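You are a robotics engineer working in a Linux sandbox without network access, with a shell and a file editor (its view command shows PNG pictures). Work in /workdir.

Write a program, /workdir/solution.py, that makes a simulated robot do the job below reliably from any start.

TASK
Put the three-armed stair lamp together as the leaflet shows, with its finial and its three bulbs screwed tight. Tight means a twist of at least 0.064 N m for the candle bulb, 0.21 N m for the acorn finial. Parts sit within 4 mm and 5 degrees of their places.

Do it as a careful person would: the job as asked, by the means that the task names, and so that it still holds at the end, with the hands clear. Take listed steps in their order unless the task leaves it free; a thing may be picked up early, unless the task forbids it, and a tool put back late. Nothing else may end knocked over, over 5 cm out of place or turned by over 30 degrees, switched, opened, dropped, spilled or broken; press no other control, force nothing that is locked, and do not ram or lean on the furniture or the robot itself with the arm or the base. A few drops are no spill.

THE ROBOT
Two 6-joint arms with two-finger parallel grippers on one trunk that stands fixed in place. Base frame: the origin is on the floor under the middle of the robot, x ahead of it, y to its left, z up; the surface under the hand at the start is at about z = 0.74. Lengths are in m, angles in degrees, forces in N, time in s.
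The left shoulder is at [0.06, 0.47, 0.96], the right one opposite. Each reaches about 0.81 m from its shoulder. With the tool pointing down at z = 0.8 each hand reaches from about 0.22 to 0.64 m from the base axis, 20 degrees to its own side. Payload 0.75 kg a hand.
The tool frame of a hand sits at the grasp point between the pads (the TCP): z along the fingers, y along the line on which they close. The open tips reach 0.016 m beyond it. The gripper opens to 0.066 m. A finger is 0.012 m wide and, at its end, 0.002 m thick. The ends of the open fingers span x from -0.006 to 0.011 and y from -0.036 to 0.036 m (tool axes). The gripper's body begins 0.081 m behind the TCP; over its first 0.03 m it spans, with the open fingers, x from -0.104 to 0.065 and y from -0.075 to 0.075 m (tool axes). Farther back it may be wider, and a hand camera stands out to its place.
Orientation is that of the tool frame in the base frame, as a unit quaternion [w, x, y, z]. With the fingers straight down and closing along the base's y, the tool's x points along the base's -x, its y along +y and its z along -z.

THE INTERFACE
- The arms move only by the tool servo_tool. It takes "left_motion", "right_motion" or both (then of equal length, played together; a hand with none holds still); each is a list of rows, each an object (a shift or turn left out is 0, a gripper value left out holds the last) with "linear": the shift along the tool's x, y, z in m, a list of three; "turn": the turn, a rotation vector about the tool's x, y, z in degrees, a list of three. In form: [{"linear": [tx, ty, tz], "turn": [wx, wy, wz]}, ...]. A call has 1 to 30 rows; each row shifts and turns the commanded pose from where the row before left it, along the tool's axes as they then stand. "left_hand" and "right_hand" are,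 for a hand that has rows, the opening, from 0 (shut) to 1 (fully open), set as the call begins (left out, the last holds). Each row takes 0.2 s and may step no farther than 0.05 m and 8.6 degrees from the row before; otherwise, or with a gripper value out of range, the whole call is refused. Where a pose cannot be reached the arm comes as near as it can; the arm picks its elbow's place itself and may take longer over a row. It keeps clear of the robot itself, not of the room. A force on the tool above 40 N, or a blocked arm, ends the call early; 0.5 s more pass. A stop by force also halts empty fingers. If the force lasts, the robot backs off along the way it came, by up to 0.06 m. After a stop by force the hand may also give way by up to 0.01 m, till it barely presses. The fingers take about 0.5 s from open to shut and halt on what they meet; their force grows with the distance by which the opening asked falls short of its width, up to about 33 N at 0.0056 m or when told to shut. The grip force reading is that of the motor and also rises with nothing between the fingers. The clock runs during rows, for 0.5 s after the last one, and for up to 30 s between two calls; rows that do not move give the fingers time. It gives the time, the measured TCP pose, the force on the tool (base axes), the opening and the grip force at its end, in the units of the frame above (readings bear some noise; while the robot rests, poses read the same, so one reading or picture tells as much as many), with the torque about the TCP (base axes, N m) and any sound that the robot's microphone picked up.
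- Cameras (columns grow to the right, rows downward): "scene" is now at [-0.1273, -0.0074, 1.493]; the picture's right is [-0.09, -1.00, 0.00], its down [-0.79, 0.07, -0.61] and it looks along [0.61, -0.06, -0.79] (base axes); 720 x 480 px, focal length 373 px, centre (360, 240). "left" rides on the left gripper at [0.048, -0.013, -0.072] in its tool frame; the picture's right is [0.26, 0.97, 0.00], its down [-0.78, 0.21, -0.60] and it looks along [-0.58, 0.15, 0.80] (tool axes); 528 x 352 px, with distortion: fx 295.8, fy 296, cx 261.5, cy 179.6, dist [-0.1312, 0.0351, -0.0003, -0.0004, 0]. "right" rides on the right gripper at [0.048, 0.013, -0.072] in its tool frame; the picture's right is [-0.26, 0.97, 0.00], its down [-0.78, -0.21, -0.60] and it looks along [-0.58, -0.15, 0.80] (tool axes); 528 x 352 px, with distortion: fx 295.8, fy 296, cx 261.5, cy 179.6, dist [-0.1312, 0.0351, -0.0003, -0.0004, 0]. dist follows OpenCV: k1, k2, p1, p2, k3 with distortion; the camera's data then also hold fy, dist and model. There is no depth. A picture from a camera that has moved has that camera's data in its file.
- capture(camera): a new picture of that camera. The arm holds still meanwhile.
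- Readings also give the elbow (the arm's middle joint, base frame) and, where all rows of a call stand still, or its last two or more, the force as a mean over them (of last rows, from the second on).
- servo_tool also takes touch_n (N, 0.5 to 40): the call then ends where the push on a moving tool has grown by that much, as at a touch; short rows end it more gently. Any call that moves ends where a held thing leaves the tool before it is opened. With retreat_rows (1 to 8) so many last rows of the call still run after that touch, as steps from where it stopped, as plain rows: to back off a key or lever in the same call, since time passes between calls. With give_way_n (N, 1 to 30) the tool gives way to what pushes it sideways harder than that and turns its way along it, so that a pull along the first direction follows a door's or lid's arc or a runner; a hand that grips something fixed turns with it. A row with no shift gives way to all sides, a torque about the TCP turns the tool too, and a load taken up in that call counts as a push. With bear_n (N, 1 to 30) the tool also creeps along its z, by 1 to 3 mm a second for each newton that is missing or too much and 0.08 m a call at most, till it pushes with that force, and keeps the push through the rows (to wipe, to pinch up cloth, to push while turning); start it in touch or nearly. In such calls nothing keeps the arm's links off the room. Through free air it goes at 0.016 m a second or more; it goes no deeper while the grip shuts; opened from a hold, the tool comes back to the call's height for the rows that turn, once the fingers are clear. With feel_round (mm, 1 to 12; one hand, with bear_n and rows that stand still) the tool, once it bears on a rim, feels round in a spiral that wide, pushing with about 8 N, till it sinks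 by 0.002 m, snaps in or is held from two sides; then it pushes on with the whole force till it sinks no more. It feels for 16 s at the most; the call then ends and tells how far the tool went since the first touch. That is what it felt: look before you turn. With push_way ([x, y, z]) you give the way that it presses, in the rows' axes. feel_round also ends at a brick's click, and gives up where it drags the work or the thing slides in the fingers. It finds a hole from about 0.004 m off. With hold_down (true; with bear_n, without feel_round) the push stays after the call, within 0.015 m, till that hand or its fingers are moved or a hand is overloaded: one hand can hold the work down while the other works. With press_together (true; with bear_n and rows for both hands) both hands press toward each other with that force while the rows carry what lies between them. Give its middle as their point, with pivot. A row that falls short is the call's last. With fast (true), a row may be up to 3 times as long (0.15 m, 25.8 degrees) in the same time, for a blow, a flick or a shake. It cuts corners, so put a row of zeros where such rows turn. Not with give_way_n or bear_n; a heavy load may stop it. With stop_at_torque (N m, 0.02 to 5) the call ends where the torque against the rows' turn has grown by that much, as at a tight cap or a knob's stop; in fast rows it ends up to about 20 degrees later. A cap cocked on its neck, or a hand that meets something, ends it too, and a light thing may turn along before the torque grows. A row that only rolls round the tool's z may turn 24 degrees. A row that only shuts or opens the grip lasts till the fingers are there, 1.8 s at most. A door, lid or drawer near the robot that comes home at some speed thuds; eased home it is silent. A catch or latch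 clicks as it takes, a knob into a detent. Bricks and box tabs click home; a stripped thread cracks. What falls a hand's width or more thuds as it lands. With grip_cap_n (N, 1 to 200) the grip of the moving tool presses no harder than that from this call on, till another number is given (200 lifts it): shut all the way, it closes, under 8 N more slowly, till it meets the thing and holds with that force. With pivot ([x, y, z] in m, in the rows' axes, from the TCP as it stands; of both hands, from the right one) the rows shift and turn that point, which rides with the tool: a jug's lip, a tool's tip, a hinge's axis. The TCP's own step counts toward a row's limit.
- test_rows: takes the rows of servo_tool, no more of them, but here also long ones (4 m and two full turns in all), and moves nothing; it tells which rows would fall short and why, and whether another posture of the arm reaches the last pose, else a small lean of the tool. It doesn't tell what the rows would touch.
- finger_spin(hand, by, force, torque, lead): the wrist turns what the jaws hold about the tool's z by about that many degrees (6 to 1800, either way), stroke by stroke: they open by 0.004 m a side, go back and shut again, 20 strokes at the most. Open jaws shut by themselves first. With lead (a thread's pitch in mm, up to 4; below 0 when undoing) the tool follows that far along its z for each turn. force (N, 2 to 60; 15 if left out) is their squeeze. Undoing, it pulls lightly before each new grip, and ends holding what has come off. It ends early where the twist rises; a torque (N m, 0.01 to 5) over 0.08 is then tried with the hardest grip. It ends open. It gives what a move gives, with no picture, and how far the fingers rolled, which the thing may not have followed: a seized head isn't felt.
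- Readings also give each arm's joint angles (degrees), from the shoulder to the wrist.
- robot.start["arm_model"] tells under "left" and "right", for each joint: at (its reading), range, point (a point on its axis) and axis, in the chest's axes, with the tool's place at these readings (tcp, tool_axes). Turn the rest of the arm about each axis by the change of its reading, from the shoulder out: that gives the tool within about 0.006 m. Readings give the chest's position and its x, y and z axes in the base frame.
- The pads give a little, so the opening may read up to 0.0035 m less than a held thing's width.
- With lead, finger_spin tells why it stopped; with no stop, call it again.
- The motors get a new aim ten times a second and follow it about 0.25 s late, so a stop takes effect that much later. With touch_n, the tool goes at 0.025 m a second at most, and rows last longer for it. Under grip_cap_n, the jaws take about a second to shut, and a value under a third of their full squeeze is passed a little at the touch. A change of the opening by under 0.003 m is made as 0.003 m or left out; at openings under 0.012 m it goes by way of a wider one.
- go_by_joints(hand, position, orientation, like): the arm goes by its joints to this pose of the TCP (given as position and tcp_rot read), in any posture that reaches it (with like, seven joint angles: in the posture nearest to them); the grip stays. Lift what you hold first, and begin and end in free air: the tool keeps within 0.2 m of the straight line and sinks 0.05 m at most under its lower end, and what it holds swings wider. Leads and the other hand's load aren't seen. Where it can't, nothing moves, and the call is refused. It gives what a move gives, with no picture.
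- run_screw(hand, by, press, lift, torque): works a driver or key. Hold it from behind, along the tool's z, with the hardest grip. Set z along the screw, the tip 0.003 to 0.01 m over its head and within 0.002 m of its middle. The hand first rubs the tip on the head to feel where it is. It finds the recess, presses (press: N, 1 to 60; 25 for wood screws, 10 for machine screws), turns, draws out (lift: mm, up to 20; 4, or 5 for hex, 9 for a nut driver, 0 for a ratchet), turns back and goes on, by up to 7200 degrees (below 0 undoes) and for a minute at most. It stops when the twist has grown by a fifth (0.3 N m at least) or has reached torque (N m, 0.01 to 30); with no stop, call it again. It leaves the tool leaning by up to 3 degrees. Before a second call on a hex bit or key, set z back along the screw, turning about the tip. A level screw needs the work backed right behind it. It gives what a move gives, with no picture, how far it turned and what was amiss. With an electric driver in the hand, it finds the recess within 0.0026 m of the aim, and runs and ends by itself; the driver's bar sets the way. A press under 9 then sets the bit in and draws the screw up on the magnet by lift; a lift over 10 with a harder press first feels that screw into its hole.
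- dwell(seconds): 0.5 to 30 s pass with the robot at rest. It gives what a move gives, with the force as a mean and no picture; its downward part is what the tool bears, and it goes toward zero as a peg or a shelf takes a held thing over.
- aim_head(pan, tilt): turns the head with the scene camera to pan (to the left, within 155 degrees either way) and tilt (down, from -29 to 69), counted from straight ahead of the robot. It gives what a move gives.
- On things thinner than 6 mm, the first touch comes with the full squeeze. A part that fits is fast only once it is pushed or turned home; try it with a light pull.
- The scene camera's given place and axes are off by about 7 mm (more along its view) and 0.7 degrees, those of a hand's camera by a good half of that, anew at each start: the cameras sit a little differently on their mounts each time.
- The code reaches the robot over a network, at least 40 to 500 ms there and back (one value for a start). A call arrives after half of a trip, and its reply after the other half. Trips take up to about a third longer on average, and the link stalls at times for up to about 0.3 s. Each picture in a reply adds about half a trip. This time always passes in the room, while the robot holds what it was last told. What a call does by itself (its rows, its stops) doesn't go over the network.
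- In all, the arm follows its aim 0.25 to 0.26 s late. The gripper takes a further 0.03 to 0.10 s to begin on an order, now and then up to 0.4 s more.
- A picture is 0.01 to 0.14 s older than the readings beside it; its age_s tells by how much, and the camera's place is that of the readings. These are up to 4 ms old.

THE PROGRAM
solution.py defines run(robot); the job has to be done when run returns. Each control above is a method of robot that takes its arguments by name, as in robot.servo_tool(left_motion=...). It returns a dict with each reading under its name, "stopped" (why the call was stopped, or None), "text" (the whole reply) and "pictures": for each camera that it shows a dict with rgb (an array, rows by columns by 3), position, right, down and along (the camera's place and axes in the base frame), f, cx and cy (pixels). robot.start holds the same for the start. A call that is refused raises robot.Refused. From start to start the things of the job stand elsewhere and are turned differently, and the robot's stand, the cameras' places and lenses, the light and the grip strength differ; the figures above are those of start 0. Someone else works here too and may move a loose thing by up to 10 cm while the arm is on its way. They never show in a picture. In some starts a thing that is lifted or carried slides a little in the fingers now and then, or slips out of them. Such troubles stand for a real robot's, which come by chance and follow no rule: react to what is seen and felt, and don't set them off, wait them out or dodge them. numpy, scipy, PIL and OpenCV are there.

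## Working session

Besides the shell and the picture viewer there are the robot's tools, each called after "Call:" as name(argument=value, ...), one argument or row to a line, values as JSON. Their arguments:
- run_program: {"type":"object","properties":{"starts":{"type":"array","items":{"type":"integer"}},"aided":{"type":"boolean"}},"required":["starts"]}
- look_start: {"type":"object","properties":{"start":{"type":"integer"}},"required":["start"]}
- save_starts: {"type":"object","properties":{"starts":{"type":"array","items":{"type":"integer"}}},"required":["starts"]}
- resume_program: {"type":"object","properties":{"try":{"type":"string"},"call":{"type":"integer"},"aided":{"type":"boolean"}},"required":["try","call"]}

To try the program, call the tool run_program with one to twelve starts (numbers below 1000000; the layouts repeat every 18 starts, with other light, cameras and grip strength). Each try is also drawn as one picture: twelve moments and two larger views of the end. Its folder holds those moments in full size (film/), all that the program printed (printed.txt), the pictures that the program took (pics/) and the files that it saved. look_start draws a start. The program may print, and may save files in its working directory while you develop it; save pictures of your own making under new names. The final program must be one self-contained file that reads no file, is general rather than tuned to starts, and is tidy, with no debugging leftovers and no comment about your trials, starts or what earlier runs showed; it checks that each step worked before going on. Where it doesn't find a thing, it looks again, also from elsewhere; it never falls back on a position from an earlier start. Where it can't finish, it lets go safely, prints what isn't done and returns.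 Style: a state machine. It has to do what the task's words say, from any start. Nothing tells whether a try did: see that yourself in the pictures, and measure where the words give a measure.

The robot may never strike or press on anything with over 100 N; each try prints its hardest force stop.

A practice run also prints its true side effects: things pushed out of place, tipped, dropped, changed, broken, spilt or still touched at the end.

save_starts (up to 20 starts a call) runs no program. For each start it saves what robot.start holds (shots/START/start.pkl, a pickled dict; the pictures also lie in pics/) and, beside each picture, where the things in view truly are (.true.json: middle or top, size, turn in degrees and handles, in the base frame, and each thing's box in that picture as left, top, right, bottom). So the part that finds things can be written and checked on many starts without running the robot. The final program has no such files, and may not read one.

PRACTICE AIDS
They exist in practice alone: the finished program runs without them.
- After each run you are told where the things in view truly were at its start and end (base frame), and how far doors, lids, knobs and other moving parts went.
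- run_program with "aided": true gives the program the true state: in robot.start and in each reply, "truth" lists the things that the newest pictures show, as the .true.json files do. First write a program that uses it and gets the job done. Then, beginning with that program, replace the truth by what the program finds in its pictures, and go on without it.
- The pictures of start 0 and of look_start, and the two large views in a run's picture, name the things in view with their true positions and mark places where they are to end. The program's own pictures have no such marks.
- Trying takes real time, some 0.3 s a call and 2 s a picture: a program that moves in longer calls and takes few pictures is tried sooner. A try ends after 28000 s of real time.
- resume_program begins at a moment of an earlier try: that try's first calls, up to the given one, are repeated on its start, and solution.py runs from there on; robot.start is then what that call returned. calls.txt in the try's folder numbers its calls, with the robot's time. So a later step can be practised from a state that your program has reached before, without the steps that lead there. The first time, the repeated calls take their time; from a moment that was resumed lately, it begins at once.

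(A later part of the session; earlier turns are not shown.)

```bash
cd /workdir && cat src/j_plan.py src/l_job.py
```

```text
# ---------------------------------------------------------------- choosing grasps and places

STANDOFF = 50 * MM
BLOCK_CORNER = np.array([-96, 7.8, -50.7]) * MM
CORNER_FIRST = np.array([-9, -9, 0]) * DEG
HALF_IN = 12 * MM


class Place:
    """Where a thing is, or is to be: a pose on a parent, which it enters from above by depth.

    The fit is close over the last stretch, named gate; peg is the point of the thing that must find the way in.
    """

    def __init__(self, local, parent=None, depth=0.0, gate=None, peg=(0, 0, 0), cost=0.0):
        self.local, self.parent, self.depth, self.peg, self.cost = local, parent, depth, np.array(peg, float), cost
        self.gate = depth if gate is None else gate
        self.mouth = self.peg + self.gate * UP
        self.clear_height = max(depth, 15 * MM) + 25 * MM

    @property
    def T(self):
        return self.local if self.parent is None else self.parent.T @ self.local

    @property
    def in_lamp(self):
        return self.parent is not None and self.parent.kind.is_part

    @property
    def snug(self):
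        """Whether it is a pocket of the hub, which a block has to enter corner first."""
        return self.peg.any() and self.depth > HALF_IN

    @property
    def tipped(self):
        """The pose, in the place's frame, in which a block begins to enter."""
        return moved(turned(np.eye(4), CORNER_FIRST, self.peg), (self.depth - 2 * MM) * UP)

    def error(self, thing):
        """How far the peg of a thing is from where it should be."""
        return apply(inv(self.T) @ thing.T, self.peg) - self.peg


def holder_places(holder):
    if holder.kind.name == 'bulb holder':
        return [Place(T @ shift(z=6.5 * MM), holder, 13.5 * MM) for T in BULB_HOLES]
    return [Place(T @ shift(0, 90.5 * MM, 75 * MM) @ rz(np.pi / 2) @ ry(2.8 * DEG), holder, 6 * MM, peg=BLOCK_CORNER)
            for T in ARM_POCKETS]


def lamp_places(name, parent):
    """The places in the lamp for a kind of part, on the foot or on an arm."""
    if name == 'arm':
        return [Place(T @ shift(ARM_SPAN * MM, 0, SOCKET_TOP * MM), parent, 20.8 * MM, peg=BLOCK_CORNER) for T in SLOTS]
    if name == 'bulb':
        return [Place(shift(z=-14 * MM), parent, 14 * MM)]
    if name == 'shade':
        return [Place(shift(z=-29 * MM), parent, 89 * MM, 7.7 * MM)]
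    height = HUB_TOP + {'cover': 0, 'column': 28, 'finial': 88}[name]
    return [Place(shift(z=height * MM), parent, (ROD_TOP - height) * MM)]


def free_places(world, thing):
    """The places for a thing, in the lamp and in its holder, that no other has taken."""
    name = thing.kind.name
    places = [place for holder in world.all(name + ' holder') if holder.known for place in holder_places(holder)]
    if name in ('bulb', 'shade'):
        places += [place for arm in world.all('arm') if arm.in_lamp for place in lamp_places(name, arm)]
    elif name in ('arm', 'cover', 'column', 'finial'):
        places += [place for foot in world.all('foot') if foot.known for place in lamp_places(name, foot)]
    others = [other for other in world.all(name) if other.known and other is not thing]
    return [place for place in places if all(gap(place.T, other.T)[0] > 25 * MM for other in others)]


def find_seat(world, thing):
    """Notes the place, if any, in which a thing is seen to stand, and lets it ride with that."""
    thing.seat = None
    for place in free_places(world, thing):
        off, peg = inv(place.T) @ thing.T, place.error(thing)
        if norm(peg[:2]) < 12 * MM and -8 * MM < peg[2] < place.depth + 8 * MM and lean(off) < 25 * DEG:
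            if thing.kind.is_round or abs(heading(off[:3, 0])) < 20 * DEG:
                thing.seat = place
    thing.pass_to(thing.seat.parent if thing.seat else None)


def strain(q):
    """How awkward postures are for fine work: stretched out, with a straight wrist, or twisted."""
    stretched, straight = np.maximum(55 * DEG - q[..., 2], 0), np.maximum(28 * DEG - np.abs(q[..., 4]), 0)
    cost = (stretched / (14 * DEG)) ** 2 + (straight / (8 * DEG)) ** 2 + 4 * (q[..., 4] < 0)
    cost += (q[..., 3] / (90 * DEG)) ** 2 + 0.3 * (q[..., 5] / np.pi) ** 2
    return np.where(within_limits(q) & (np.abs(q[..., 4]) > 12 * DEG), cost, np.inf)


def upright_frame(thing, T):
    """The pose of a round thing spun so that its y axis is level; that of another thing as it is."""
    if not thing.kind.is_round or abs(T[2, 2]) > 0.9:
        return T
    return T @ rz(np.arctan2(-T[2, 1], -T[2, 0]))


def on_block(grasps):
    """Whether these poses of the tool, in the frame of a lamp arm, hold it by its block."""
    return grasps[..., 0, 3] < -60 * MM


def backed(grasps, distance):
    """Grasps drawn back from the thing: along the fingers, or from a block toward its top."""
    drawn = grasps.copy()
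    drawn[..., :3, 3] += distance * np.where(on_block(grasps)[..., None], UP, -grasps[..., :3, 2])
    return drawn


def blindness(hand, tools, point):
    """For each pose of the tool, a cost that grows as a point nears the border of the hand's pictures."""
    seen = apply(inv(tools @ hand.camera.local), point[None])[:, 0]
    outward = (np.abs(seen[:, :2]) / np.maximum(seen[:, 2:], 1 * MM) / (0.95, 0.62)).max(1)
    return 6 * np.clip((outward - 0.55) / 0.4, 0, 1.5) ** 2


class Access:
    """The cost, for one hand, of each grasp of a thing at a place, with the posture that it takes.

    The grasps are the tool's poses in the thing's frame: those of its kind, or others with the row of the kind's
    grasp from which they stem.
    """

    def __init__(self, world, hand, thing, place, obstacles, grasps=None, row=None):
        kind, held = thing.kind, grasps is not None
        grasps = grasps if held else kind.grasps
        rows = np.full(len(grasps), row) if held else np.arange(len(grasps))
        self.hand, self.place, self.frame = hand, place, upright_frame(thing, place.T)
        self.tools, width, wide = self.frame @ grasps, kind.width[rows], kind.opening[rows]
        last, extra = self.frame, np.where(kind.leeway[rows] < 8 * MM, 1.5, 0)
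        if place.gate:
            extra += blindness(hand, shift(z=place.gate + 8 * MM) @ self.tools, apply(place.T, place.mouth))
        if place.peg.any():
            extra += np.where(on_block(grasps), 0, np.inf)
        stages = [(shift(z=place.clear_height) @ self.tools, width)]
        if place.snug:
            stages.append((self.frame @ place.tipped @ grasps, width))
            last = moved(last, (HALF_IN + 3 * MM) * UP)
        stages[:0] = [(last @ grasps, wide), (last @ backed(grasps, STANDOFF), wide)]
        q = hand.postures(np.stack([poses for poses, _ in stages]))
        cost = np.where(np.abs(q - q[0]).max((0, 3)) < 45 * DEG, strain(q).max(0), np.inf)
        branch, each = np.argmin(cost, 1), np.arange(len(grasps))
        q, self.cost = q[:, each, branch], cost[each, branch]
        self.q = q[0]
        slant = np.arccos(np.clip(-self.tools[:, 2, 2], -1, 1))
        self.cost += np.where(slant < 80 * DEG, (slant / (55 * DEG)) ** 2 + extra, np.inf)
        for stage, (_, openings) in enumerate(stages):
            for opening in np.unique(openings):
                live = np.flatnonzero(np.isfinite(self.cost) & (openings == opening))
                if not len(live):
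                    continue
                room = world.clearance(hand, q[stage, live], opening, obstacles, 12 * MM, others=False)
                self.cost[live] += np.where(room > 1 * MM, ((12 * MM - room) / (8 * MM)) ** 2, np.inf)
                if stage == 0 and not held:
                    balls = gripper_balls(opening)
                    room = world.gaps(apply(grasps[live], balls[:, :3]), balls[:, 3], [(thing.shape, np.eye(4))], 5 * MM)
                    self.cost[live[room < 2 * MM]] = np.inf
        self.cost += world.rng.uniform(0, min(thing.troubles, 3), len(grasps))
        self.best = int(np.argmin(self.cost))
        self.open = np.isfinite(self.cost[self.best])


class Move:
    """One hand's way to take a thing from one place to another."""

    def __init__(self, kind, source, target):
        self.hand, self.source, self.target = source.hand, source, target
        putting = np.repeat(target.cost.reshape(-1, YAWS).min(1), YAWS) if kind.is_round else target.cost
        self.grasp = int(np.argmin(source.cost + putting))
        self.cost = source.cost[self.grasp] + putting[self.grasp]


def easiest(world, thing, place, obstacles):
    """The access of the hand that takes a thing at a place more easily."""
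    return min((Access(world, hand, thing, place, obstacles) for hand in world.hands), key=lambda a: a.cost[a.best])


def free_spots(world, radius, obstacles, wishes):
    """For each wished place, a nearby one on the table with room for a thing of this radius and a hand."""
    grid = np.mgrid[0.24:0.68:0.015, -0.62:0.62:0.015].reshape(2, -1).T
    grid = grid[world.on_table(grid) > radius + 20 * MM]
    column = np.stack([np.c_[grid, np.full(len(grid), TABLE_Z + z)] for z in (0.01, 0.04, 0.08, 0.14)], 1)
    room = world.gaps(column, radius + np.array([0, 0, 0.01, 0.03]), obstacles, 45 * MM)
    spots = []
    for wish in wishes:
        cost = np.linalg.norm(grid - wish, axis=1) - 3 * room + np.where(room < 12 * MM, np.inf, 0)
        if len(cost) and np.isfinite(cost.min()):
            spot = grid[np.argmin(cost)]
            spots += [spot] if all(norm(spot - other) > 0.04 for other in spots) else []
    return spots


def stopovers(world, thing, rests=None):
    """Places where a thing can be put down and taken anew, in one of its stable rests unless others are given."""
    kind, places, obstacles = thing.kind, [], world.obstacles(but=[thing]) + world.reserved
    wishes = [(0.3, 0), (0.45, 0)] + [(x, side * y) for side in (1, -1)
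                                      for x, y in ((0.3, 0.2), (0.48, 0.16), (0.32, 0.38), (0.5, 0.4))]
    for spot in free_spots(world, thing.shape.radius, obstacles, wishes):
        for rest in rests or kind.stable_rests():
            lying = lean(rest) > 1 * DEG
            places += [Place(shift(*spot, TABLE_Z) @ rz(yaw) @ rest, cost=2.0 * lying + 6 * norm(spot - (0.38, 0)))
                       for yaw in ([0] if kind.is_round and not lying else np.arange(8) * np.pi / 4)]
    for place in free_places(world, thing) if kind.name in ('arm', 'bulb') else ():
        rest = [(shape, T) for shape, T in obstacles if shape is not place.parent.shape]
        if not place.in_lamp and world.load_clearance(thing, place.T[None], rest)[0] > 3 * MM:
            place.cost = 8.0 if kind.name == 'arm' else 1.0
            places.append(place)
    return places


def first_move(world, thing, goals):
    """The cost of the cheapest chain of moves that brings a thing to one of the goals, and its first move.

    A thing is not put down where what is still to come would bar the way to it.
    """
    regrasp = 7.0
    obstacles = world.obstacles(but=[thing])

    def accesses(place, to_come=world.to_come * (thing.kind.name != 'foot')):
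        return [Access(world, hand, thing, place, obstacles + to_come) for hand in world.hands]

    def cheapest(sources, ends):
        """From the accesses of one place to any of (accesses, cost of the rest)."""
        options = [(Move(thing.kind, source, target), rest) for targets, rest in ends
                   for source, target in zip(sources, targets) if source.open and target.open]
        return min(((move.cost + rest, move) for move, rest in options), key=lambda o: o[0], default=(np.inf, None))

    here = accesses(thing.place, [])
    if not any(access.open for access in here):
        return np.inf, None
    ends = [(accesses(goal), goal.cost) for goal in goals]
    if thing.kind.name == 'arm' and world.to_come:
        by_block = on_block(thing.kind.grasps)
        ends = [(end, cost + min(2 * regrasp, *(access.cost[by_block].min() for access in end))) for end, cost in ends]
    cost, move = cheapest(here, ends)
    if cost > regrasp + 1 + min(goal.cost for goal in goals):
        stops = [accesses(place) for place in stopovers(world, thing)]
        reach = ends
        for _ in range(2):
            reach = [(stop, regrasp + stop[0].place.cost + cheapest(stop, reach)[0]) for stop in stops]
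            reach = ends + sorted((end for end in reach if np.isfinite(end[1])), key=lambda end: end[1])[:40]
            cost, move = cheapest(here, reach)
            if cost < 2 * regrasp + 2:
                break
    return cost, move


def blockers(world, thing):
    """The loose parts that keep the hands from a thing."""
    loose = [other for other in world.known(but=[thing]) if other.is_loose]
    access = easiest(world, thing, thing.place, world.obstacles(but=[thing, *loose]))
    return [other for other in loose if access.open
            and np.isinf(Access(world, access.hand, thing, thing.place, [(other.shape, other.T)]).cost[access.best])]


# ---------------------------------------------------------------- choosing where the lamp stands

FOOT_RADIUS, LAMP_RADIUS = 70 * MM, 136 * MM


class Site:
    """The best spot for the foot: one from which the blocks and all screwed parts are in easy reach.

    The more reluctance, the more it takes to have the foot moved; a former choice is kept unless it is much worse.
    """

    def __init__(self, world, reluctance, former=None):
        foot = world.all('foot')[0]
        here, upright = foot.T[:2, 3], rz(heading(foot.T[:3, 0]))
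        grid = np.mgrid[0.32:0.56:0.01, -0.24:0.245:0.01].reshape(2, -1).T
        grid = grid[(world.on_table(grid) > FOOT_RADIUS + 10 * MM) & (np.linalg.norm(grid - here, axis=1) > 15 * MM)]
        spots = np.vstack([here, grid])
        way = np.linalg.norm(spots - here, axis=1)
        cost = 8 * way + reluctance * (way > 0)

        def postures_at(hand, tools):
            return hand.postures(np.array([shift(*spot, TABLE_Z) for spot in spots])[:, None] @ tools)

        sockets = [apply(upright @ T, (ARM_SPAN * MM, 0, 0.18)) for T in SLOTS]
        above = np.array([moved(TOOL_DOWN, point) for point in sockets + [0.235 * UP]])
        elbows = np.nan_to_num([postures_at(hand, above)[..., 0, 2] for hand in world.hands]).max(0)
        cost += np.where(elbows > 30 * DEG, (np.maximum(55 * DEG - elbows, 0) / (14 * DEG)) ** 2, 99).sum(1)
        arms = np.mean([arm.middle for arm in world.all('arm')], 0)
        hand = min(world.hands, key=lambda hand: norm(arms - shoulder(hand.side)))
        grasps = world.kinds['arm'].grasps[on_block(world.kinds['arm'].grasps)][[3, 5]]
        for place in lamp_places('arm', None):
            stages = [postures_at(hand, upright @ place.local @ T @ grasps) for T in (shift(z=0.065), place.tipped)]
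            cost += np.minimum(strain(np.array(stages)).max(0).min(2), 20).mean(1)
        for hand in world.hands:
            farthest = np.max([np.linalg.norm(spots + s[:2] - shoulder(hand.side)[:2], axis=1) for s in sockets], 0)
            cost += 25 * np.clip(farthest - 0.64, 0, 0.12)
        track = here + np.linspace(0, 1, 12)[:, None, None] * (spots - here)
        blocking = {}
        for thing in world.known(but=[foot]):
            outline = apply(thing.T, thing.shape.skin[:150])[:, :2]
            apart = np.linalg.norm(track[..., None, :] - outline, axis=3).min(2)
            passing = (apart[1:].min(0) < np.minimum(FOOT_RADIUS + 12 * MM, apart[0] - 1 * MM)) & (way > 0)
            if thing.kind.is_part:
                blocking[thing] = passing | (apart[-1] < LAMP_RADIUS + (35 if thing.kind.name == 'shade' else 15) * MM)
                cost += 2.5 * blocking[thing]
            else:
                room = apart[-1] - (LAMP_RADIUS if thing.kind.name == 'leaflet' else FOOT_RADIUS + 10 * MM)
                cost += 99 * (passing | (room < 0)) + 30 * np.maximum(0.09 - room, 0)
        if former:
            cost -= 3 * (np.linalg.norm(spots - former.place.T[:2, 3], axis=1) < 5 * MM)
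        best = np.argmin(cost)
        self.cost, self.reached = cost[best], best == 0
        self.place = Place(shift(*spots[best], TABLE_Z) @ upright)
        self.room = [(world.free_room, self.place.T)] + [(foot.shape, shift(*spot, TABLE_Z)) for spot in track[:, best]]
        self.lamp = [(foot.shape, self.place.T)]
        for name in ('arm', 'cover', 'column', 'finial'):
            self.lamp += [(world.kinds[name].shape, self.place.T @ place.local) for place in lamp_places(name, None)]
        self.lamp += [(world.kinds['bulb'].shape, T @ lamp_places('bulb', None)[0].local) for _, T in self.lamp[1:4]]
        lasting = world.obstacles(but=[foot, *blocking]) + self.lamp
        self.in_the_way = [thing for thing, blocks in blocking.items()
                           if blocks[best] or not easiest(world, thing, thing.place, lasting).open]


# ---------------------------------------------------------------- the job

class Assembly:
    """The job as a state machine: each state is a method that gives the next state, or None at the end."""

    STEPS = ('arm', 'cover', 'column', 'finial', 'bulb', 'shade')
    HEAD_AIMS = ((0, 50), (15, 55), (-15, 55))
    MOST_SETBACKS, MOST_STATES = 40, 700

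    def __init__(self, robot):
        self.world = World(robot)
        self.foot = self.world.all('foot')[0]
        self.parts = [thing for thing in self.world.things if thing.kind.is_part]
        self.thing = self.move = self.grasp = self.setting = self.targets = None
        self.site, self.sweep_points = None, []
        self.setbacks = self.surveys = self.slides = 0
        self.reviewed = False

    def run(self, state):
        for _ in range(self.MOST_STATES):
            try:
                say('STATE', state.__name__)
                state = state()
            except Trouble as trouble:
                say('TROUBLE', trouble)
                print(f'Setback: {trouble}.')
                self.setbacks += 1
                state = self.recover if self.setbacks < self.MOST_SETBACKS + 8 else None
            if state is None:
                break
        self.finish()

    # -- what is done

    @staticmethod
    def is_set(thing):
        """Whether a part stands in the lamp well enough to be fastened, or to be left as it is."""
        if not thing.in_lamp:
            return False
        seat, kind = thing.seat, thing.kind
        error, slant = seat.error(thing), lean(inv(seat.T) @ thing.T)
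        if kind.torque:
            return not thing.spins_idly and (thing.turns > 0.5 or (error[2] < kind.thread + 3 * MM and slant < 20 * DEG))
        if kind.name == 'arm':
            return error[2] < seat.depth - 2.5 * MM and norm(error[:2]) < 4.5 * MM and slant < 8 * DEG
        return error[2] < 3.5 * MM and norm(error[:2]) < 4 * MM and slant < 5 * DEG

    def goals(self, thing):
        """The free places in the lamp for a part; those far from it come first, while the way there is open."""
        places = [place for place in free_places(self.world, thing) if place.in_lamp]
        apart = [norm(place.T[:2, 3] - thing.T[:2, 3]) for place in places]
        for place, distance in zip(places, apart):
            place.cost = 15 * (max(apart) - distance) * (thing.kind.name != 'arm')
        return places

    def stopovers(self, thing, rests=None):
        return stopovers(self.world, thing, rests)

    # -- states that look

    def get_ready(self):
        for hand in self.world.hands:
            hand.jump(PARKED)
        self.survey()
        return self.calibrate

    def calibrate(self):
        """Lets each hand's camera see its own fingers and the table, which shows how the arm's readings err."""
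        world = self.world
        for hand in world.hands:
            hand.set_opening(FULL_OPENING)
            for x, y, yaw, pitch in ((0.3, 0.3, -0.5, 0), (0.36, 0.16, -0.9, 0.2)):
                world.travel(hand, hand.postures(shift(x, y * hand.side, 1.0) @ tool_facing(yaw * hand.side, pitch))[0])
                world.find_fingers(hand, world.picture(hand))
                world.look(hand)
            world.park(hand)
        return self.choose_job

    def survey(self):
        """Looks from the head, with the arms out of the way, for all that is missing."""
        world = self.world
        for hand in world.hands:
            world.park(hand)
        pan, tilt = self.HEAD_AIMS[self.surveys % len(self.HEAD_AIMS)]
        world.call('aim_head', pan=pan, tilt=tilt)
        view = world.look()
        if world.table_sides is None:
            world.find_table(view)
        self.surveys += 1
        search = Search(world, view)
        for thing in world.things:
            if not thing.known:
                search.find(thing, 0.45)
        lost = [thing for thing in self.parts if not thing.known]
        if not lost:
            return self.choose_job
        points = [np.array([x, y, TABLE_Z]) for x in (0.3, 0.46, 0.62) for y in np.arange(-0.5, 0.51, 0.2)]
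        self.sweep_points = sorted(points, key=lambda point: norm(point - lost[0].middle))
        self.sweep_points[:0] = [(*thing.middle[:2], TABLE_Z) for thing in lost if thing.middle[2] > 0.5]
        return self.sweep

    def sweep(self):
        """Looks over the table with the hands' cameras, a stretch at a time, for the parts that are still missing."""
        lost = [thing for thing in self.parts if not thing.known]
        if not lost:
            return self.choose_job
        if not self.sweep_points:
            self.world.mirages = []
            self.setbacks += 8
            raise Trouble(f'the {lost[0].kind.name} is nowhere to be seen')
        point = np.array(self.sweep_points.pop(0))
        hand = self.world.go_and_see(point)
        if hand:
            search = Search(self.world, self.world.look(hand))
            for thing in lost:
                search.find(thing, 0.55, point, 0.2)
        return self.sweep

    def inspect(self):
        """Makes sure from close by that a thing is there, and how it lies."""
        world, thing = self.world, self.thing
        where = thing.middle
        for attempt in range(2):
            hand = world.go_and_see(where, [thing], vary=attempt + thing.troubles)
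            if hand is None:
                break
            thing.known = thing.seat is not None or not thing.kind.is_part
            view = world.look(hand, [thing])
            if thing.in_lamp and not view.outcome.get(thing) and self.foot.misses >= 2:
                self.thing = self.foot
                return self.inspect
            thing.known = bool(view.outcome.get(thing)) or Search(world, view, [thing]).has_sunk(thing)
            if thing.known or any(Search(world, view).find(thing, 0.55, where, radius) for radius in (0.08, 0.2)):
                thing.checked = norm(thing.middle - where) < 0.05
                find_seat(world, thing)
                return self.choose_job
        thing.known, thing.checked, thing.seat = False, False, None
        world.mirages.append((thing.kind.name, where))
        return self.survey

    # -- states that decide

    def choose_job(self):
        world = self.world
        if self.setbacks >= self.MOST_SETBACKS:
            return None
        if not all(thing.known for thing in self.parts):
            return self.survey
        doubtful = [thing for thing in world.known() if thing.doubtful]
        if doubtful:
            self.thing = min(doubtful, key=lambda thing: min(norm(thing.middle - h.T[:3, 3]) for h in world.hands))
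            return self.inspect
        world.reserved, world.to_come = [], []
        if not any(thing.in_lamp for thing in self.parts):
            site = self.site = Site(world, 4 * 2 ** self.slides, self.site)
            say('site', site.place.T[:2, 3] / MM, 'cost', site.cost, site.reached, [t.kind.name for t in site.in_the_way])
            world.reserved, world.to_come = site.room, site.lamp
            if site.in_the_way:
                return self.pick(site.in_the_way, self.stopovers)
            if not site.reached:
                return self.pick([self.foot], lambda foot: [site.place])
            world.to_come = []
        for name in self.STEPS:
            undone = [thing for thing in world.all(name) if not (thing.done and thing.in_lamp)]
            for self.thing in filter(self.is_set, undone):
                return self.fasten
            if undone:
                return self.pick(undone, self.goals)
        return None if self.reviewed else self.review

    def plan(self, things, goals_of):
        """Chooses the easiest of these things and the first move toward its goals; tells whether there is one."""
        plans = [(*first_move(self.world, thing, goals_of(thing)), thing) for thing in things]
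        cost, self.move, self.thing = min(plans, key=lambda plan: plan[0] + 3 * plan[2].troubles)
        return np.isfinite(cost)

    def pick(self, things, goals_of):
        return self.take if self.plan(things, goals_of) else self.make_room

    def make_room(self):
        """Has a part moved that keeps the hands from a thing; failing that, the thing is to be raked."""
        thing, in_the_way = self.thing, blockers(self.world, self.thing)
        self.world.reserved = self.world.reserved + [(self.world.free_room, shift(*thing.middle[:2], TABLE_Z))]
        if in_the_way and self.plan(in_the_way, self.stopovers):
            return self.take
        self.thing = thing
        return self.rake

    def review(self):
        """Has the outer parts of the finished lamp looked at once more."""
        self.reviewed = True
        for thing in self.world.all('shade') + self.world.all('finial'):
            thing.checked, thing.done = False, thing.kind.torque > 0
        return self.choose_job

    # -- states that act

    def take(self):
        self.grasp = Grasp(self.world, self.thing, self.move.source, self.move.grasp)
        self.grasp.approach()
        self.grasp.close()
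        self.targets = [self.move.target.place]
        if self.thing is self.foot:
            return self.slide_foot
        self.grasp.lift()
        return self.set_down

    def rake(self):
        world, thing = self.world, self.thing
        thing.checked = False
        if thing is self.foot or thing.seat:
            raise Trouble(f'there is no way to move the {thing.kind.name}')
        thing.troubles += 1
        Rake(world, thing).push()
        return self.choose_job

    def slide_foot(self):
        self.slides += 1
        self.grasp.drag(self.targets[0])
        self.grasp.release()
        return self.choose_job

    def set_down(self):
        self.setting = Setting(self.grasp, self.targets)
        self.setting.arrive()
        self.setting.enter()
        self.setting.lower()
        return self.let_go

    def let_go(self):
        self.grasp.release(self.setting.place.parent)
        if self.setting.place.in_lamp and not self.is_set(self.thing):
            raise Trouble(f'the {self.thing.kind.name} does not sit in its place')
        self.world.look()
        return self.choose_job

    def fasten(self):
        """Pushes an arm home or screws a part tight; the other parts only rest in their seats."""
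        kind = self.thing.kind
        if kind.torque or kind.name == 'arm':
            self.grasp = (Screwing if kind.torque else Pushing)(self.world, self.thing)
            self.grasp.approach()
            self.grasp.fasten()
        if kind.name in ('cover', 'column'):
            self.thing.take_seat(shift(z=self.thing.seat.error(self.thing)[2]))
        if kind.name == 'finial':
            for thing in self.parts:
                if thing.kind.name in ('arm', 'cover', 'column'):
                    thing.take_seat()
        self.thing.done = True
        return self.choose_job

    # -- states that mend

    def recover(self):
        """Gets the hands into free air; a thing that is still held is put down where it can be taken anew."""
        self.world.call('dwell', seconds=0.5)
        if self.thing:
            self.thing.troubles += 1
        grasp = self.grasp
        if grasp and grasp.hand.load:
            if grasp.holds() and grasp.thing is not self.foot:
                return self.put_aside
            grasp.give_up()
        if grasp and not grasp.over:
            grasp.withdraw()
        return self.choose_job

    def put_aside(self):
        """Tries the intended place once more, then a stopover, then any way of laying the thing on the table."""
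        grasp, thing = self.grasp, self.grasp.thing
        grasp.rescues += 1
        if grasp.rescues > 5:
            grasp.abandon()
            return self.choose_job
        grasp.rise()
        if grasp.rescues > 3:
            self.targets = self.stopovers(thing, [resting(thing.shape, -thing.local[2, :3])] + thing.kind.rests)
        elif grasp.rescues > 1:
            self.targets = self.stopovers(thing) + [grasp.source]
        return self.set_down

    def finish(self):
        """Leaves nothing in the hands, takes them away, and tells what is not done."""
        for hand in self.world.hands:
            for step in (self.grasp.abandon if hand.load else None, lambda: self.world.park(hand)):
                try:
                    step and step()
                except Trouble as trouble:
                    print(f'Setback: {trouble}.')
        undone = [thing.kind.name for thing in self.parts if thing is not self.foot and not thing.done]
        print('Not done: ' + ', '.join(undone) + '.' if undone else 'The lamp is together.')


def run(robot):
    job = Assembly(robot)
    job.run(job.get_ready)
```

```bash
cd /workdir && cat src/k_carry.py
```

```text
# ---------------------------------------------------------------- handling one thing

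class Grasp:
    """One hand's hold on one thing, from the approach to the release."""

    def __init__(self, world, thing, source, row):
        self.world, self.thing, self.kind, self.hand = world, thing, thing.kind, source.hand
        self.source, self.q = source.place, source.q[row]
        self.relation = inv(thing.T) @ source.tools[row]
        self.row, self.width, self.point = row, thing.kind.width[row], thing.kind.points[row]
        self.opening, self.held, self.rescues, self.over, self.outcome = thing.kind.opening[row], 0.0, 0, True, {}
        say('take', self.kind.name, world.things.index(thing), self.hand.name, 'pitch', self.kind.pitch[row] / DEG, 'yaw', self.kind.yaw[row] / DEG, 'cost', source.cost[row], self.q / DEG)

    def tool(self, back=0.0):
        return self.thing.T @ backed(self.relation, back)

    def drawn_back(self, tool, distance):
        return tool @ inv(self.relation) @ backed(self.relation, distance)

    def see(self, *more):
        self.outcome = self.world.look(self.hand, [*more, self.thing]).outcome
        return self.outcome.get(self.thing)

    def approach(self):
        world, hand, thing = self.world, self.hand, self.thing
        world.park(world.other(hand))
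        hand.set_opening(self.opening)
        world.travel(hand, hand.posture_near(self.tool(STANDOFF), self.q))
        for back, pace in ((26 * MM, 20 * MM), (0, 6 * MM)):
            view = world.look(hand, [thing])
            if back and thing.may_lie_otherwise and Search(world, view, [thing]).revise(thing):
                raise Trouble(f'the {self.kind.name} lies otherwise than it seemed')
            seen = view.outcome.get(thing)
            if seen is False or (seen is None and back and not view.outcome.get(thing.parent)):
                thing.checked = False
                raise Trouble(f'the {self.kind.name} is not where it was')
            self.over = False
            hand.glide(self.tool(back), pace)
        hand.settle(self.tool(), within=1 * MM, tries=3)
        say('settled', untwist(inv(self.tool()) @ hand.T) / ([DEG] * 3 + [MM] * 3))

    def shut(self):
        self.hand.set_opening(0, self.kind.squeeze)
        self.held = self.hand.opening
        say('grip', self.hand.opening / MM, self.width / MM)
        if not -5.5 * MM < self.hand.opening - self.width < 2 * MM:
            self.thing.checked = False
            raise Trouble(f'the fingers did not close on the {self.kind.name} as they should')

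    def close(self):
        """Takes hold of the thing, which the fingers bring into their middle, and a block square to their pads."""
        hand, thing = self.hand, self.thing
        thing.pass_to(hand)
        try:
            self.shut()
        except Trouble:
            thing.pass_to(self.source.parent)
            raise
        hand.load = thing
        thing.grip, thing.seat, thing.done, thing.turns = self.point, None, False, 0
        point, across = apply(thing.T, self.point), hand.T[:3, 1]
        frame = pose(hand.T[:3, :3], point)
        thing.loosen((2, 0.7, 2), (0.3, 2, 0.3), frame)
        flats = thing.T[:3, 1] * np.sign(thing.T[:3, 1] @ across)
        square = turned(thing.T, swing(flats, across), point) if thing.held_firmly else thing.T
        centred = moved(square, -apply(inv(hand.T), point)[1] * across)
        thing.pull(centred, 0.03 if thing.held_firmly else 1e3, (1e3, 0.2, 1e3), frame, hand)

    def watch(self, pivot, *more):
        """Measures the thing in the hand, where it may have turned by about this many degrees."""
        thing = self.thing
        if thing.held_firmly:
            thing.loosen(0, 0.1 * pivot * UP, thing.T)
        else:
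            frame = pose(self.hand.T[:3, :3], apply(thing.T, self.point))
            thing.loosen(pivot * np.array([0.3, 1, 0.3]), 0.1 * pivot, frame)
        if not (self.see(*more) or (thing.held_firmly and self.holds()) or self.see(*more)):
            raise Trouble(f'the {self.kind.name} does not show in the fingers as it should')

    def lift(self):
        self.hand.glide(moved(self.hand.T, self.source.clear_height * UP), 8 * MM, free=False)
        self.hand.learn_sag()
        self.watch(1)
        say('in hand', untwist(self.relation @ self.thing.local) / ([DEG] * 3 + [MM] * 3), 'sag', self.hand.sag / DEG)

    def drag(self, place):
        """Slides the thing over the table to a place; the growing lag of the arm supplies the force."""
        hand, thing = self.hand, self.thing
        sag, height = hand.sag, hand.T[2, 3]
        for _ in range(16):
            way = (place.T[:3, 3] - thing.T[:3, 3]) * (1, 1, 0)
            say('drag', way / MM, heading(thing.T[:3, 0]) / DEG, force(hand))
            if norm(way) < 6 * MM:
                break
            goal = moved(hand.T, unit(way) * min(norm(way), 35 * MM) + (height + 1 * MM - hand.T[2, 3]) * UP)
            hand.glide(goal, 5 * MM, free=False)
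            hand.learn_sag()
            thing.loosen(2, 1, shift(*hand.T[:3, 3]))
            self.see()
        hand.sag = sag

    def holds(self):
        return self.hand.opening > self.held - 4 * MM

    def rise(self):
        """Takes the held thing straight up until it is clear of all else, as far as the arm can."""
        hand, thing, room = self.hand, self.thing, -1
        for _ in range(6):
            before, room = room, self.world.load_clearance(thing, thing.T[None], self.world.obstacles(but=[thing]))[0]
            higher = moved(hand.T, 20 * MM * UP)
            if room > 15 * MM or 4 * MM < room < before + 2 * MM or not within_limits(hand.posture_near(higher, hand.q)):
                break
            hand.glide(higher, 5 * MM, free=False)
        hand.learn_sag()

    def give_up(self, parent=None):
        """From now on the thing does not go with the hand."""
        thing = self.thing
        thing.pass_to(parent)
        self.hand.load = thing.grip = None
        thing.checked = False
        thing.loosen(1.5, 1.5, thing.level_frame)
        if thing.kind.name == 'foot':
            level = shift(*thing.T[:2, 3], TABLE_Z) @ rz(heading(thing.T[:3, 0]))
            thing.pull(level, (0.1, 0.1, 1e3), (1e3, 1e3, 0.1), shift(*thing.T[:3, 3]))

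    def withdraw(self):
        """Opens the fingers and backs away along them."""
        self.hand.set_opening(self.opening)
        self.over = True
        self.hand.glide(self.drawn_back(self.hand.T, STANDOFF), 10 * MM)

    def release(self, parent=None):
        thing = self.thing
        self.hand.relax()
        self.hand.set_opening(self.width + 3 * MM)
        self.give_up(parent)
        self.withdraw()
        thing.checked = bool(self.see())
        find_seat(self.world, thing)
        say('released', thing.checked, thing.seat and (inv(thing.seat.T) @ thing.T)[:3, 3] / MM, lean(thing.T) / DEG, truth_near(thing))

    def abandon(self):
        """Lowers the thing until it meets what is below it, and lets go."""
        hand, thing = self.hand, self.thing
        for _ in range(30):
            room = self.world.load_clearance(thing, thing.T[None], self.world.obstacles(but=[thing]))[0]
            if room < 1.5 * MM or not self.holds():
                break
            hand.glide(moved(hand.frames(hand.rest)[-1], -room * UP), 5 * MM, free=False)
        self.release()


class Fastening(Grasp):
    """Work on a part that stands in its seat, with the easiest of the grasps for which a price is given."""

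    def __init__(self, world, thing, height, price):
        self.seat, self.height = thing.seat, height
        place = Place(self.seat.local @ shift(z=height), self.seat.parent)
        options = [Access(world, hand, thing, place, world.obstacles(but=[thing])) for hand in world.hands]
        access = min(options, key=lambda option: (option.cost + price(option)).min())
        cost = access.cost + price(access)
        if not np.isfinite(cost.min()):
            raise Trouble(f'no hand reaches the {thing.kind.name} in its seat')
        super().__init__(world, thing, access, np.argmin(cost))
        self.facing = access.tools[np.argmin(cost)]


class Pushing(Fastening):
    """The shut fingertips on the block of a lamp arm that stands part way in its pocket."""

    BLOCK_TOP = np.array([-88.5, 0, -29.9]) * MM
    DROOP = shift(1.4 * MM, 0, -1.6 * MM) @ ry(2 * DEG)

    def __init__(self, world, thing):
        pitch = thing.kind.pitch
        near_rod = np.maximum(np.where(pitch > 0, 20, 30) - np.abs(pitch) / DEG, 0) / 5
        super().__init__(world, thing, HALF_IN + 3 * MM,
                         lambda _: np.where(on_block(thing.kind.grasps), near_rod ** 2, np.inf))
        self.opening, self.height = 0.0, max(self.seat.error(thing)[2], HALF_IN) + 6 * MM
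        self.tip = np.array([7 if pitch[self.row] > 0 else -0.5, 0, 16]) * MM

    def top(self, height):
        return apply(self.seat.T, self.BLOCK_TOP + height * UP)

    def tool(self, back=0.0):
        return pose(self.facing[:3, :3], self.top(self.height + back)) @ shift(*-self.tip)

    def fasten(self):
        for goal in (self.height - 12 * MM, -4 * MM, -10 * MM):
            self.hand.slide_to(self.tip, self.top(goal), 2.5 * MM, False)
        rest = (apply(self.hand.T, self.tip) - self.top(0))[2]
        say('pushed', (apply(self.hand.T, self.tip) - self.top(0)) / MM, force(self.hand), truth_near(self.thing))
        self.hand.slide_to(self.tip, self.top(25 * MM), 8 * MM, False)
        self.thing.checked = False
        if abs(rest) > (4.5 + 0.5 * self.thing.troubles) * MM:
            self.thing.loosen(2, (2, 2, 6), self.thing.level_frame)
            raise Trouble('the arm does not go home in its pocket')
        self.thing.take_seat(self.DROOP)
        self.withdraw()


class Screwing(Fastening):
    """A hold from straight above on a part that stands on its thread."""

    DEPTH, SWING, STIFF = 6 * MM, 143 * DEG, 0.1

    def __init__(self, world, thing):
        def price(access):
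            wound = np.nan_to_num(access.hand.side * access.q[:, 5] - self.SWING) / (60 * DEG)
            return np.where(thing.kind.pitch == 0, wound ** 2, np.inf)

        super().__init__(world, thing, self.thread_left(thing), price)

    @staticmethod
    def thread_left(thing):
        return max(thing.kind.thread - thing.turns * thing.kind.lead * MM, 0)

    def tool(self, back=0.0):
        grip = apply(self.seat.T, (self.thread_left(self.thing) + self.point[2]) * UP)
        return shift(*grip + (self.DEPTH + back) * UP) @ rz(heading(self.facing[:3, 1]) - np.pi / 2) @ TOOL_DOWN

    def turn(self, angle, sink, torque, pace):
        """Turns the held part; tells whether that was ended by a twist of this size."""
        hand, thing, start = self.hand, self.thing, self.hand.unrolled
        try:
            hand.roll(angle, sink, pace, stop_at_torque=torque)
        except Trouble as stop:
            say('stop', stop, (start - hand.unrolled) / DEG, hand.twist)
            if not self.holds():
                raise
            return True
        finally:
            thing.turns = max(thing.turns + (start - hand.unrolled) / (2 * np.pi), 0)
        return False

    def stroke(self, way):
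        """Sets the open hand anew and turns the part in (1) or out (-1).

        Tells whether it met a stop, and whether it then withstood more than the twist that is asked for.
        """
        hand, thing, kind = self.hand, self.thing, self.kind
        hand.roll(hand.unrolled - way * self.SWING)
        self.facing = hand.T
        self.see(self.seat.parent)
        hand.settle(self.tool(), within=1 * MM, tries=3)
        say('start', (inv(self.tool()) @ hand.T)[:3, 3] / MM, self.seat.error(thing) / MM, hand.q / DEG)
        self.shut()
        turns = way * self.SWING / np.pi
        stopped = tight = self.turn(turns * 2 * np.pi, (turns * kind.lead + 0.7) * MM, self.STIFF, 8.2 * DEG)
        if stopped and way > 0:
            hand.relax()
            tight = self.turn(30 * DEG, 0.3 * MM, max(1.15 * kind.torque, self.STIFF), 3 * DEG)
        say('stroke', thing.turns, stopped, tight, hand.twist, force(hand), truth_near(thing))
        hand.set_opening(self.opening)
        thing.take_seat(shift(z=self.thread_left(thing)))
        return stopped, tight

    def is_down(self):
        """Whether the part has had its turns, or else is seen to be at the end of its thread."""
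        if self.thread_left(self.thing) < 0.2 * self.kind.thread:
            return True
        self.thing.loosen(0, 4 * UP, self.thing.T)
        return self.see(self.seat.parent) and self.seat.error(self.thing)[2] < 1.5 * MM

    def fasten(self):
        """Turns until the part is down and tight, or keeps slipping there in the hardest grip.

        Where it binds on the way, it is turned back a stroke.
        """
        stops = 0
        for _ in range(20):
            if self.thing.spins_idly:
                break
            stopped, tight = self.stroke(1)
            stops = stops + 1 if stopped else 0
            if tight or stops >= 4:
                if self.is_down():
                    self.thing.turns = self.kind.thread / (self.kind.lead * MM)
                    self.thing.take_seat()
                    return self.withdraw()
                stops = 0
                self.stroke(-1)
        raise Trouble(f'the {self.kind.name} does not take its thread')


class Rake:
    """Brings a thing that no grasp suits to where one does: it is pinched askew, or pushed, over the table."""

    STROKE, NARROW, TIP = 70 * MM, 16 * MM, np.array([3, 0, 16]) * MM

    def __init__(self, world, thing):
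        self.world, self.thing, self.obstacles = world, thing, world.obstacles(but=[thing])
        options = []
        for way in rz(np.arange(12) * np.pi / 6)[:, :3, 0]:
            track = np.array([moved(thing.T, part * self.STROKE * way + 3 * MM * UP) for part in (0.3, 0.6, 1, 1.4)])
            if world.load_clearance(thing, track, self.obstacles).min() > 0 and world.on_table(track[-1, :2, 3]) > 0.06:
                then = easiest(world, thing, Place(moved(thing.T, self.STROKE * way)), self.obstacles + world.to_come)
                options += [(cost + min(then.cost[then.best], 20) + world.rng.uniform(0, min(thing.troubles, 4)), *rest)
                            for hand in world.hands for lead in (0, 12 * MM, 30 * MM)
                            for cost, *rest in [self.stroke(hand, way, lead)]]
        cost, self.hand, self.q, self.path, self.opening = min(options, key=lambda o: o[0], default=[np.inf] * 5)
        if not np.isfinite(cost):
            raise Trouble(f'there is no way to move the {thing.kind.name}')

    def stroke(self, hand, way, lead):
        """The best stroke that begins so far behind the thing, or astride it.

        Gives its cost, the hand, its first posture, its path and the opening.
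        """
        thing, opening = self.thing, self.NARROW if lead else FULL_OPENING
        behind = ((apply(thing.T, thing.shape.skin) - thing.middle) @ way).min()
        edge = thing.middle + behind * way if lead else apply(thing.T, thing.kind.points[0])
        edge[2] = TABLE_Z + 8 * MM
        start, end = edge - lead * way, edge + self.STROKE * way
        tips = (start + STANDOFF * UP, start, end, end - min(lead, 15 * MM) * way + STANDOFF * UP)
        facings = tool_facing(*np.mgrid[0:360:11.25, -60:61:7.5].reshape(2, -1) * DEG) @ shift(*-self.TIP)
        paths = np.array([shift(*tip) @ facings for tip in tips])
        q = hand.postures(paths)[:, :, 0]
        cost = np.where(np.abs(q - q[0]).max((0, 2)) < 45 * DEG, strain(q).max(0), np.inf)
        cost += 4 * np.abs(facings[:, :3, 1] @ way) + 4 * (1 + facings[:, 2, 2]) + 4 * (lead > 0)
        for stage in range(3):
            live = np.flatnonzero(np.isfinite(cost))
            obstacles = self.obstacles + [(thing.shape, thing.T)] * (stage < 2)
            room = self.world.clearance(hand, q[stage, live], opening, obstacles, 8 * MM, others=False)
            cost[live] += np.where(room > 2 * MM, (8 * MM - room) / (3 * MM), np.inf)
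        best = np.argmin(cost)
        return cost[best], hand, q[0, best], paths[:, best], opening

    def push(self):
        world, hand, thing = self.world, self.hand, self.thing
        _, start, end, away = self.path
        say('rake', thing.kind.name, hand.name, self.opening / MM, (end - start)[:3, 3] / MM, self.q / DEG)
        world.park(world.other(hand))
        hand.set_opening(self.opening)
        world.travel(hand, self.q)
        world.look(hand, [thing])
        hand.glide(start, 6 * MM)
        hand.settle(start, self.TIP, 1.5 * MM, 2)
        thing.checked = False
        thing.put(moved(thing.T, self.STROKE * unit((end - start)[:3, 3])))
        thing.loosen(10, 10, thing.level_frame)
        if self.opening > self.NARROW:
            hand.set_opening(0)
        hand.glide(end, 4 * MM, free=False)
        hand.set_opening(self.opening)
        hand.glide(away, 6 * MM, free=False)


class Setting:
    """Brings a held thing to the best of some places and sets it in. Heights count from where it is to end."""

    def __init__(self, grasp, places):
        self.grasp, self.world, self.hand, self.thing = grasp, grasp.world, grasp.hand, grasp.thing
        held = inv(self.thing.local)[None]
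        if self.thing.kind.is_round:
            held = rz(np.arange(YAWS) * 2 * np.pi / YAWS + np.pi / 2 - heading(held[0, :3, 1])) @ held
        obstacles = self.world.obstacles(but=[self.thing])
        options = [Access(self.world, self.hand, self.thing, place, obstacles, held, grasp.row) for place in places]
        access = min(options, key=lambda a: a.cost[a.best] + a.place.cost, default=None)
        if access is None or not access.open:
            raise Trouble(f'the {self.thing.kind.name} cannot be set down as it is held')
        self.place, self.q, self.tilt = access.place, access.q[access.best], np.zeros(3)
        self.end = self.thing.kind.thread * self.place.in_lamp
        self.spin = (inv(self.place.T) @ access.tools[access.best] @ self.thing.local)[:3, :3]
        say('put', self.thing.kind.name, 'on', self.place.parent and self.place.parent.kind.name, self.place.T[:3, 3] / MM, 'cost', access.cost[access.best], self.q / DEG)

    @property
    def peg(self):
        return apply(self.thing.local, self.place.peg)

    def spot(self, height, aside=(0, 0)):
        return apply(self.place.T, self.place.peg + (*aside, 0)) + height * UP

    def tool(self, height, aside=(0, 0)):
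        R = self.place.T[:3, :3] @ exp(self.tilt) @ self.spin
        return pose(R, self.spot(height, aside)) @ shift(*-self.place.peg) @ inv(self.thing.local)

    @property
    def off(self):
        """How far the peg lies beside its way in."""
        d = apply(self.thing.T, self.place.peg) - self.spot(0)
        return (self.place.T[:3, :3].T @ (d - d[2] * UP))[:2]

    @property
    def height(self):
        return (apply(self.thing.T, self.place.peg) - self.spot(0))[2]

    def watch(self, pivot):
        self.grasp.watch(pivot, *filter(None, [self.place.parent]))
        self.say('seen')

    def arrive(self):
        self.world.travel(self.hand, self.hand.posture_near(self.tool(self.place.clear_height), self.q))
        self.watch(1)
        parent = self.place.parent
        lamp_seen = any(seen and (thing.in_lamp or thing.kind.name == 'foot') for thing, seen in self.grasp.outcome.items())
        if parent and parent.misses and not (self.place.in_lamp and lamp_seen):
            parent.checked = False
            raise Trouble(f'the {parent.kind.name} is not where it was')

    def hover(self, height, aside=(0, 0), within=0.8 * MM):
        """Comes down in short steps, each of which also mends the sideways error."""
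        hand = self.hand
        q = hand.posture_near(self.tool(height - 6 * MM, aside), hand.q)
        if not within_limits(q) or self.world.clearance(hand, q[None], hand.opening,
                                                        self.world.obstacles(but=[self.thing]))[0] < 0:
            raise Trouble(f'no room to set the {self.thing.kind.name} in as it is held')
        if self.place.depth > height + 10 * MM:
            hand.settle(self.tool(self.place.depth + 8 * MM), self.peg, 2 * MM, 3)
            hand.slide_to(self.peg, self.spot(height + 10 * MM), 8 * MM)
        hand.settle(self.tool(height + 10 * MM, aside), self.peg, 3 * MM, 3)
        self.watch(0.5)
        hand.settle(self.tool(height + 8 * MM, aside), self.peg, 4 * MM, 2)
        for _ in range(7):
            if self.height < height + 1 * MM and norm(self.off - aside) < within:
                break
            hand.slide_to(self.peg, self.spot(max(height, self.height - 3 * MM), aside), free=False)
            if hand.effort > 1.8:
                break
            hand.learn_sag()
        self.say('hover')

    def press(self, height, aside=(0, 0)):
        self.hand.slide_to(self.peg, self.spot(height, aside), 2.5 * MM, False)
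        self.say('pressed')

    def rub(self, radius, push, sink=1.5 * MM, rock=0.0):
        """Takes the peg to and fro through its way in, in ever new directions, while it pushes and rocks."""
        height, poses, forces = self.height, [], []
        for k in range(1, 30):
            way, phase = np.array([np.cos(k * np.pi / 28), np.sin(k * np.pi / 28)]), min(k, 28) * np.pi / 4
            self.tilt = rock * np.sin(phase / 2) * np.array([0.4, 1, 0])
            poses.append(self.tool(height - sink * min(k / 20, 1), radius * np.sin(phase) * way))
            forces.append((*0.35 * push * np.cos(phase - np.pi / 8) * (k < 29) * way, -push))
        self.bear(poses, forces)

    def bear(self, poses, forces):
        """Goes through poses while the peg pushes with forces that are given along the place's axes."""
        self.hand.follow(poses, False, [self.hand.give(self.peg, self.place.T[:3, :3] @ force) for force in forces])
        self.say('borne')

    def draw_into_corner(self):
        """Pushes the dipped corner toward both walls, then toward each in turn, so that it does not stick on one."""
        parts = np.linspace(0.25, 1, 4)
        self.bear([self.tool(self.height, (1 - part) * self.off) for part in parts],
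                  [(-2 * part, 2 * part, -3.5) for part in parts])
        shares = np.tile([1, 1, 0.5, 0, 0, 0.5], 2)
        self.bear([self.tool(self.height, self.off)] * len(shares),
                  [(-5.5 * share, 5.5 * (1 - share), -3.5) for share in shares])

    def straighten(self, dither):
        """Rights a block whose corner is in the pocket, pressing it into that corner and turning it to and fro."""
        first, height, aside, poses, forces = self.tilt, self.height, self.off, [], []
        for k in range(1, 19):
            self.tilt = max(1 - k / 12, 0) * first + dither * np.sin(k * np.pi / 3) * (k > 6) * UP
            poses.append(self.tool(height - np.interp(k, (0, 6, 18), (0, 1, 5)) * MM, aside))
            sideways = np.interp(k, (0, 12, 18), (3.5, 2.5, 0))
            forces.append((-sideways, sideways, -np.interp(k, (0, 18), (3.5, 6))))
        self.bear(poses, forces)

    def enter_corner_first(self, attempt):
        """A square block finds its pocket tilted: one corner dips in and is drawn into the pocket's corner."""
        depth, inside = self.place.depth, np.array([3, -3]) * MM
        self.tilt = CORNER_FIRST * (1, 0.8)[attempt % 2]
        self.hover(depth + 3 * MM, inside, 1.5 * MM)
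        self.press(depth - 3.5 * MM, inside)
        self.draw_into_corner()
        self.straighten(min(attempt, 1.5) * DEG)
        return self.height < depth - 4 * MM

    def enter_straight(self, attempt):
        """A round part is pressed on where it seems to belong, later a little beside that, and rubbed till it sinks."""
        gate = self.place.gate
        inside = gate - min(3 * MM, (gate - self.end) / 2)
        aside = self.world.rng.normal(0, min(attempt, 2) * 0.5 * MM, 2)
        self.hover(gate + 2 * MM, aside)
        self.press(gate - 4 * MM, aside)
        self.watch(2)
        if self.height > inside:
            self.rub((2.5 + 0.5 * attempt) * MM, 2.0)
            self.watch(2)
        return self.height < inside

    def enter(self):
        if self.place.depth == 0:
            self.hover(5 * MM, within=3 * MM)
            return
        for attempt in range(4):
            if (self.enter_corner_first if self.place.snug else self.enter_straight)(attempt):
                return
            self.hand.relax()
            self.hand.glide(moved(self.hand.T, 15 * MM * UP), 5 * MM, free=False)
            self.hand.learn_sag()
            self.place.parent.loosen(0.5 * UP, 1 - UP, self.place.parent.level_frame)
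            self.watch(2)
        raise Trouble(f'the {self.thing.kind.name} does not find its way in')

    def lower(self):
        """Presses on lightly until the thing is down or goes no farther; a block only until it is half in."""
        if self.place.snug:
            self.press(HALF_IN - 3 * MM)
            self.rub(1 * MM, 2.0, max(self.height - HALF_IN + 2 * MM, 0), 1.5 * DEG)
            return self.watch(3)
        stuck = 0
        for _ in range(20):
            before = self.height
            step = 7 if before < 16 * MM or before > self.place.gate - 18 * MM else 14
            goal = max(before - step * MM, self.end - 3 * MM)
            self.press(goal)
            if self.height < self.end + 1 * MM:
                break
            if self.height > max(goal + 3 * MM, self.end + 2.5 * MM) and self.place.depth:
                self.rub((1.5 + 0.5 * stuck) * MM, 2.0 + 0.5 * stuck, rock=min(stuck, 1.5) * DEG)
                self.watch(1)
            stuck = stuck + 1 if self.height > before - 1 * MM else 0
            if stuck >= (1 if self.height < 2.5 * MM or self.thing.kind.torque else 4):
                break
        self.watch(1)
```

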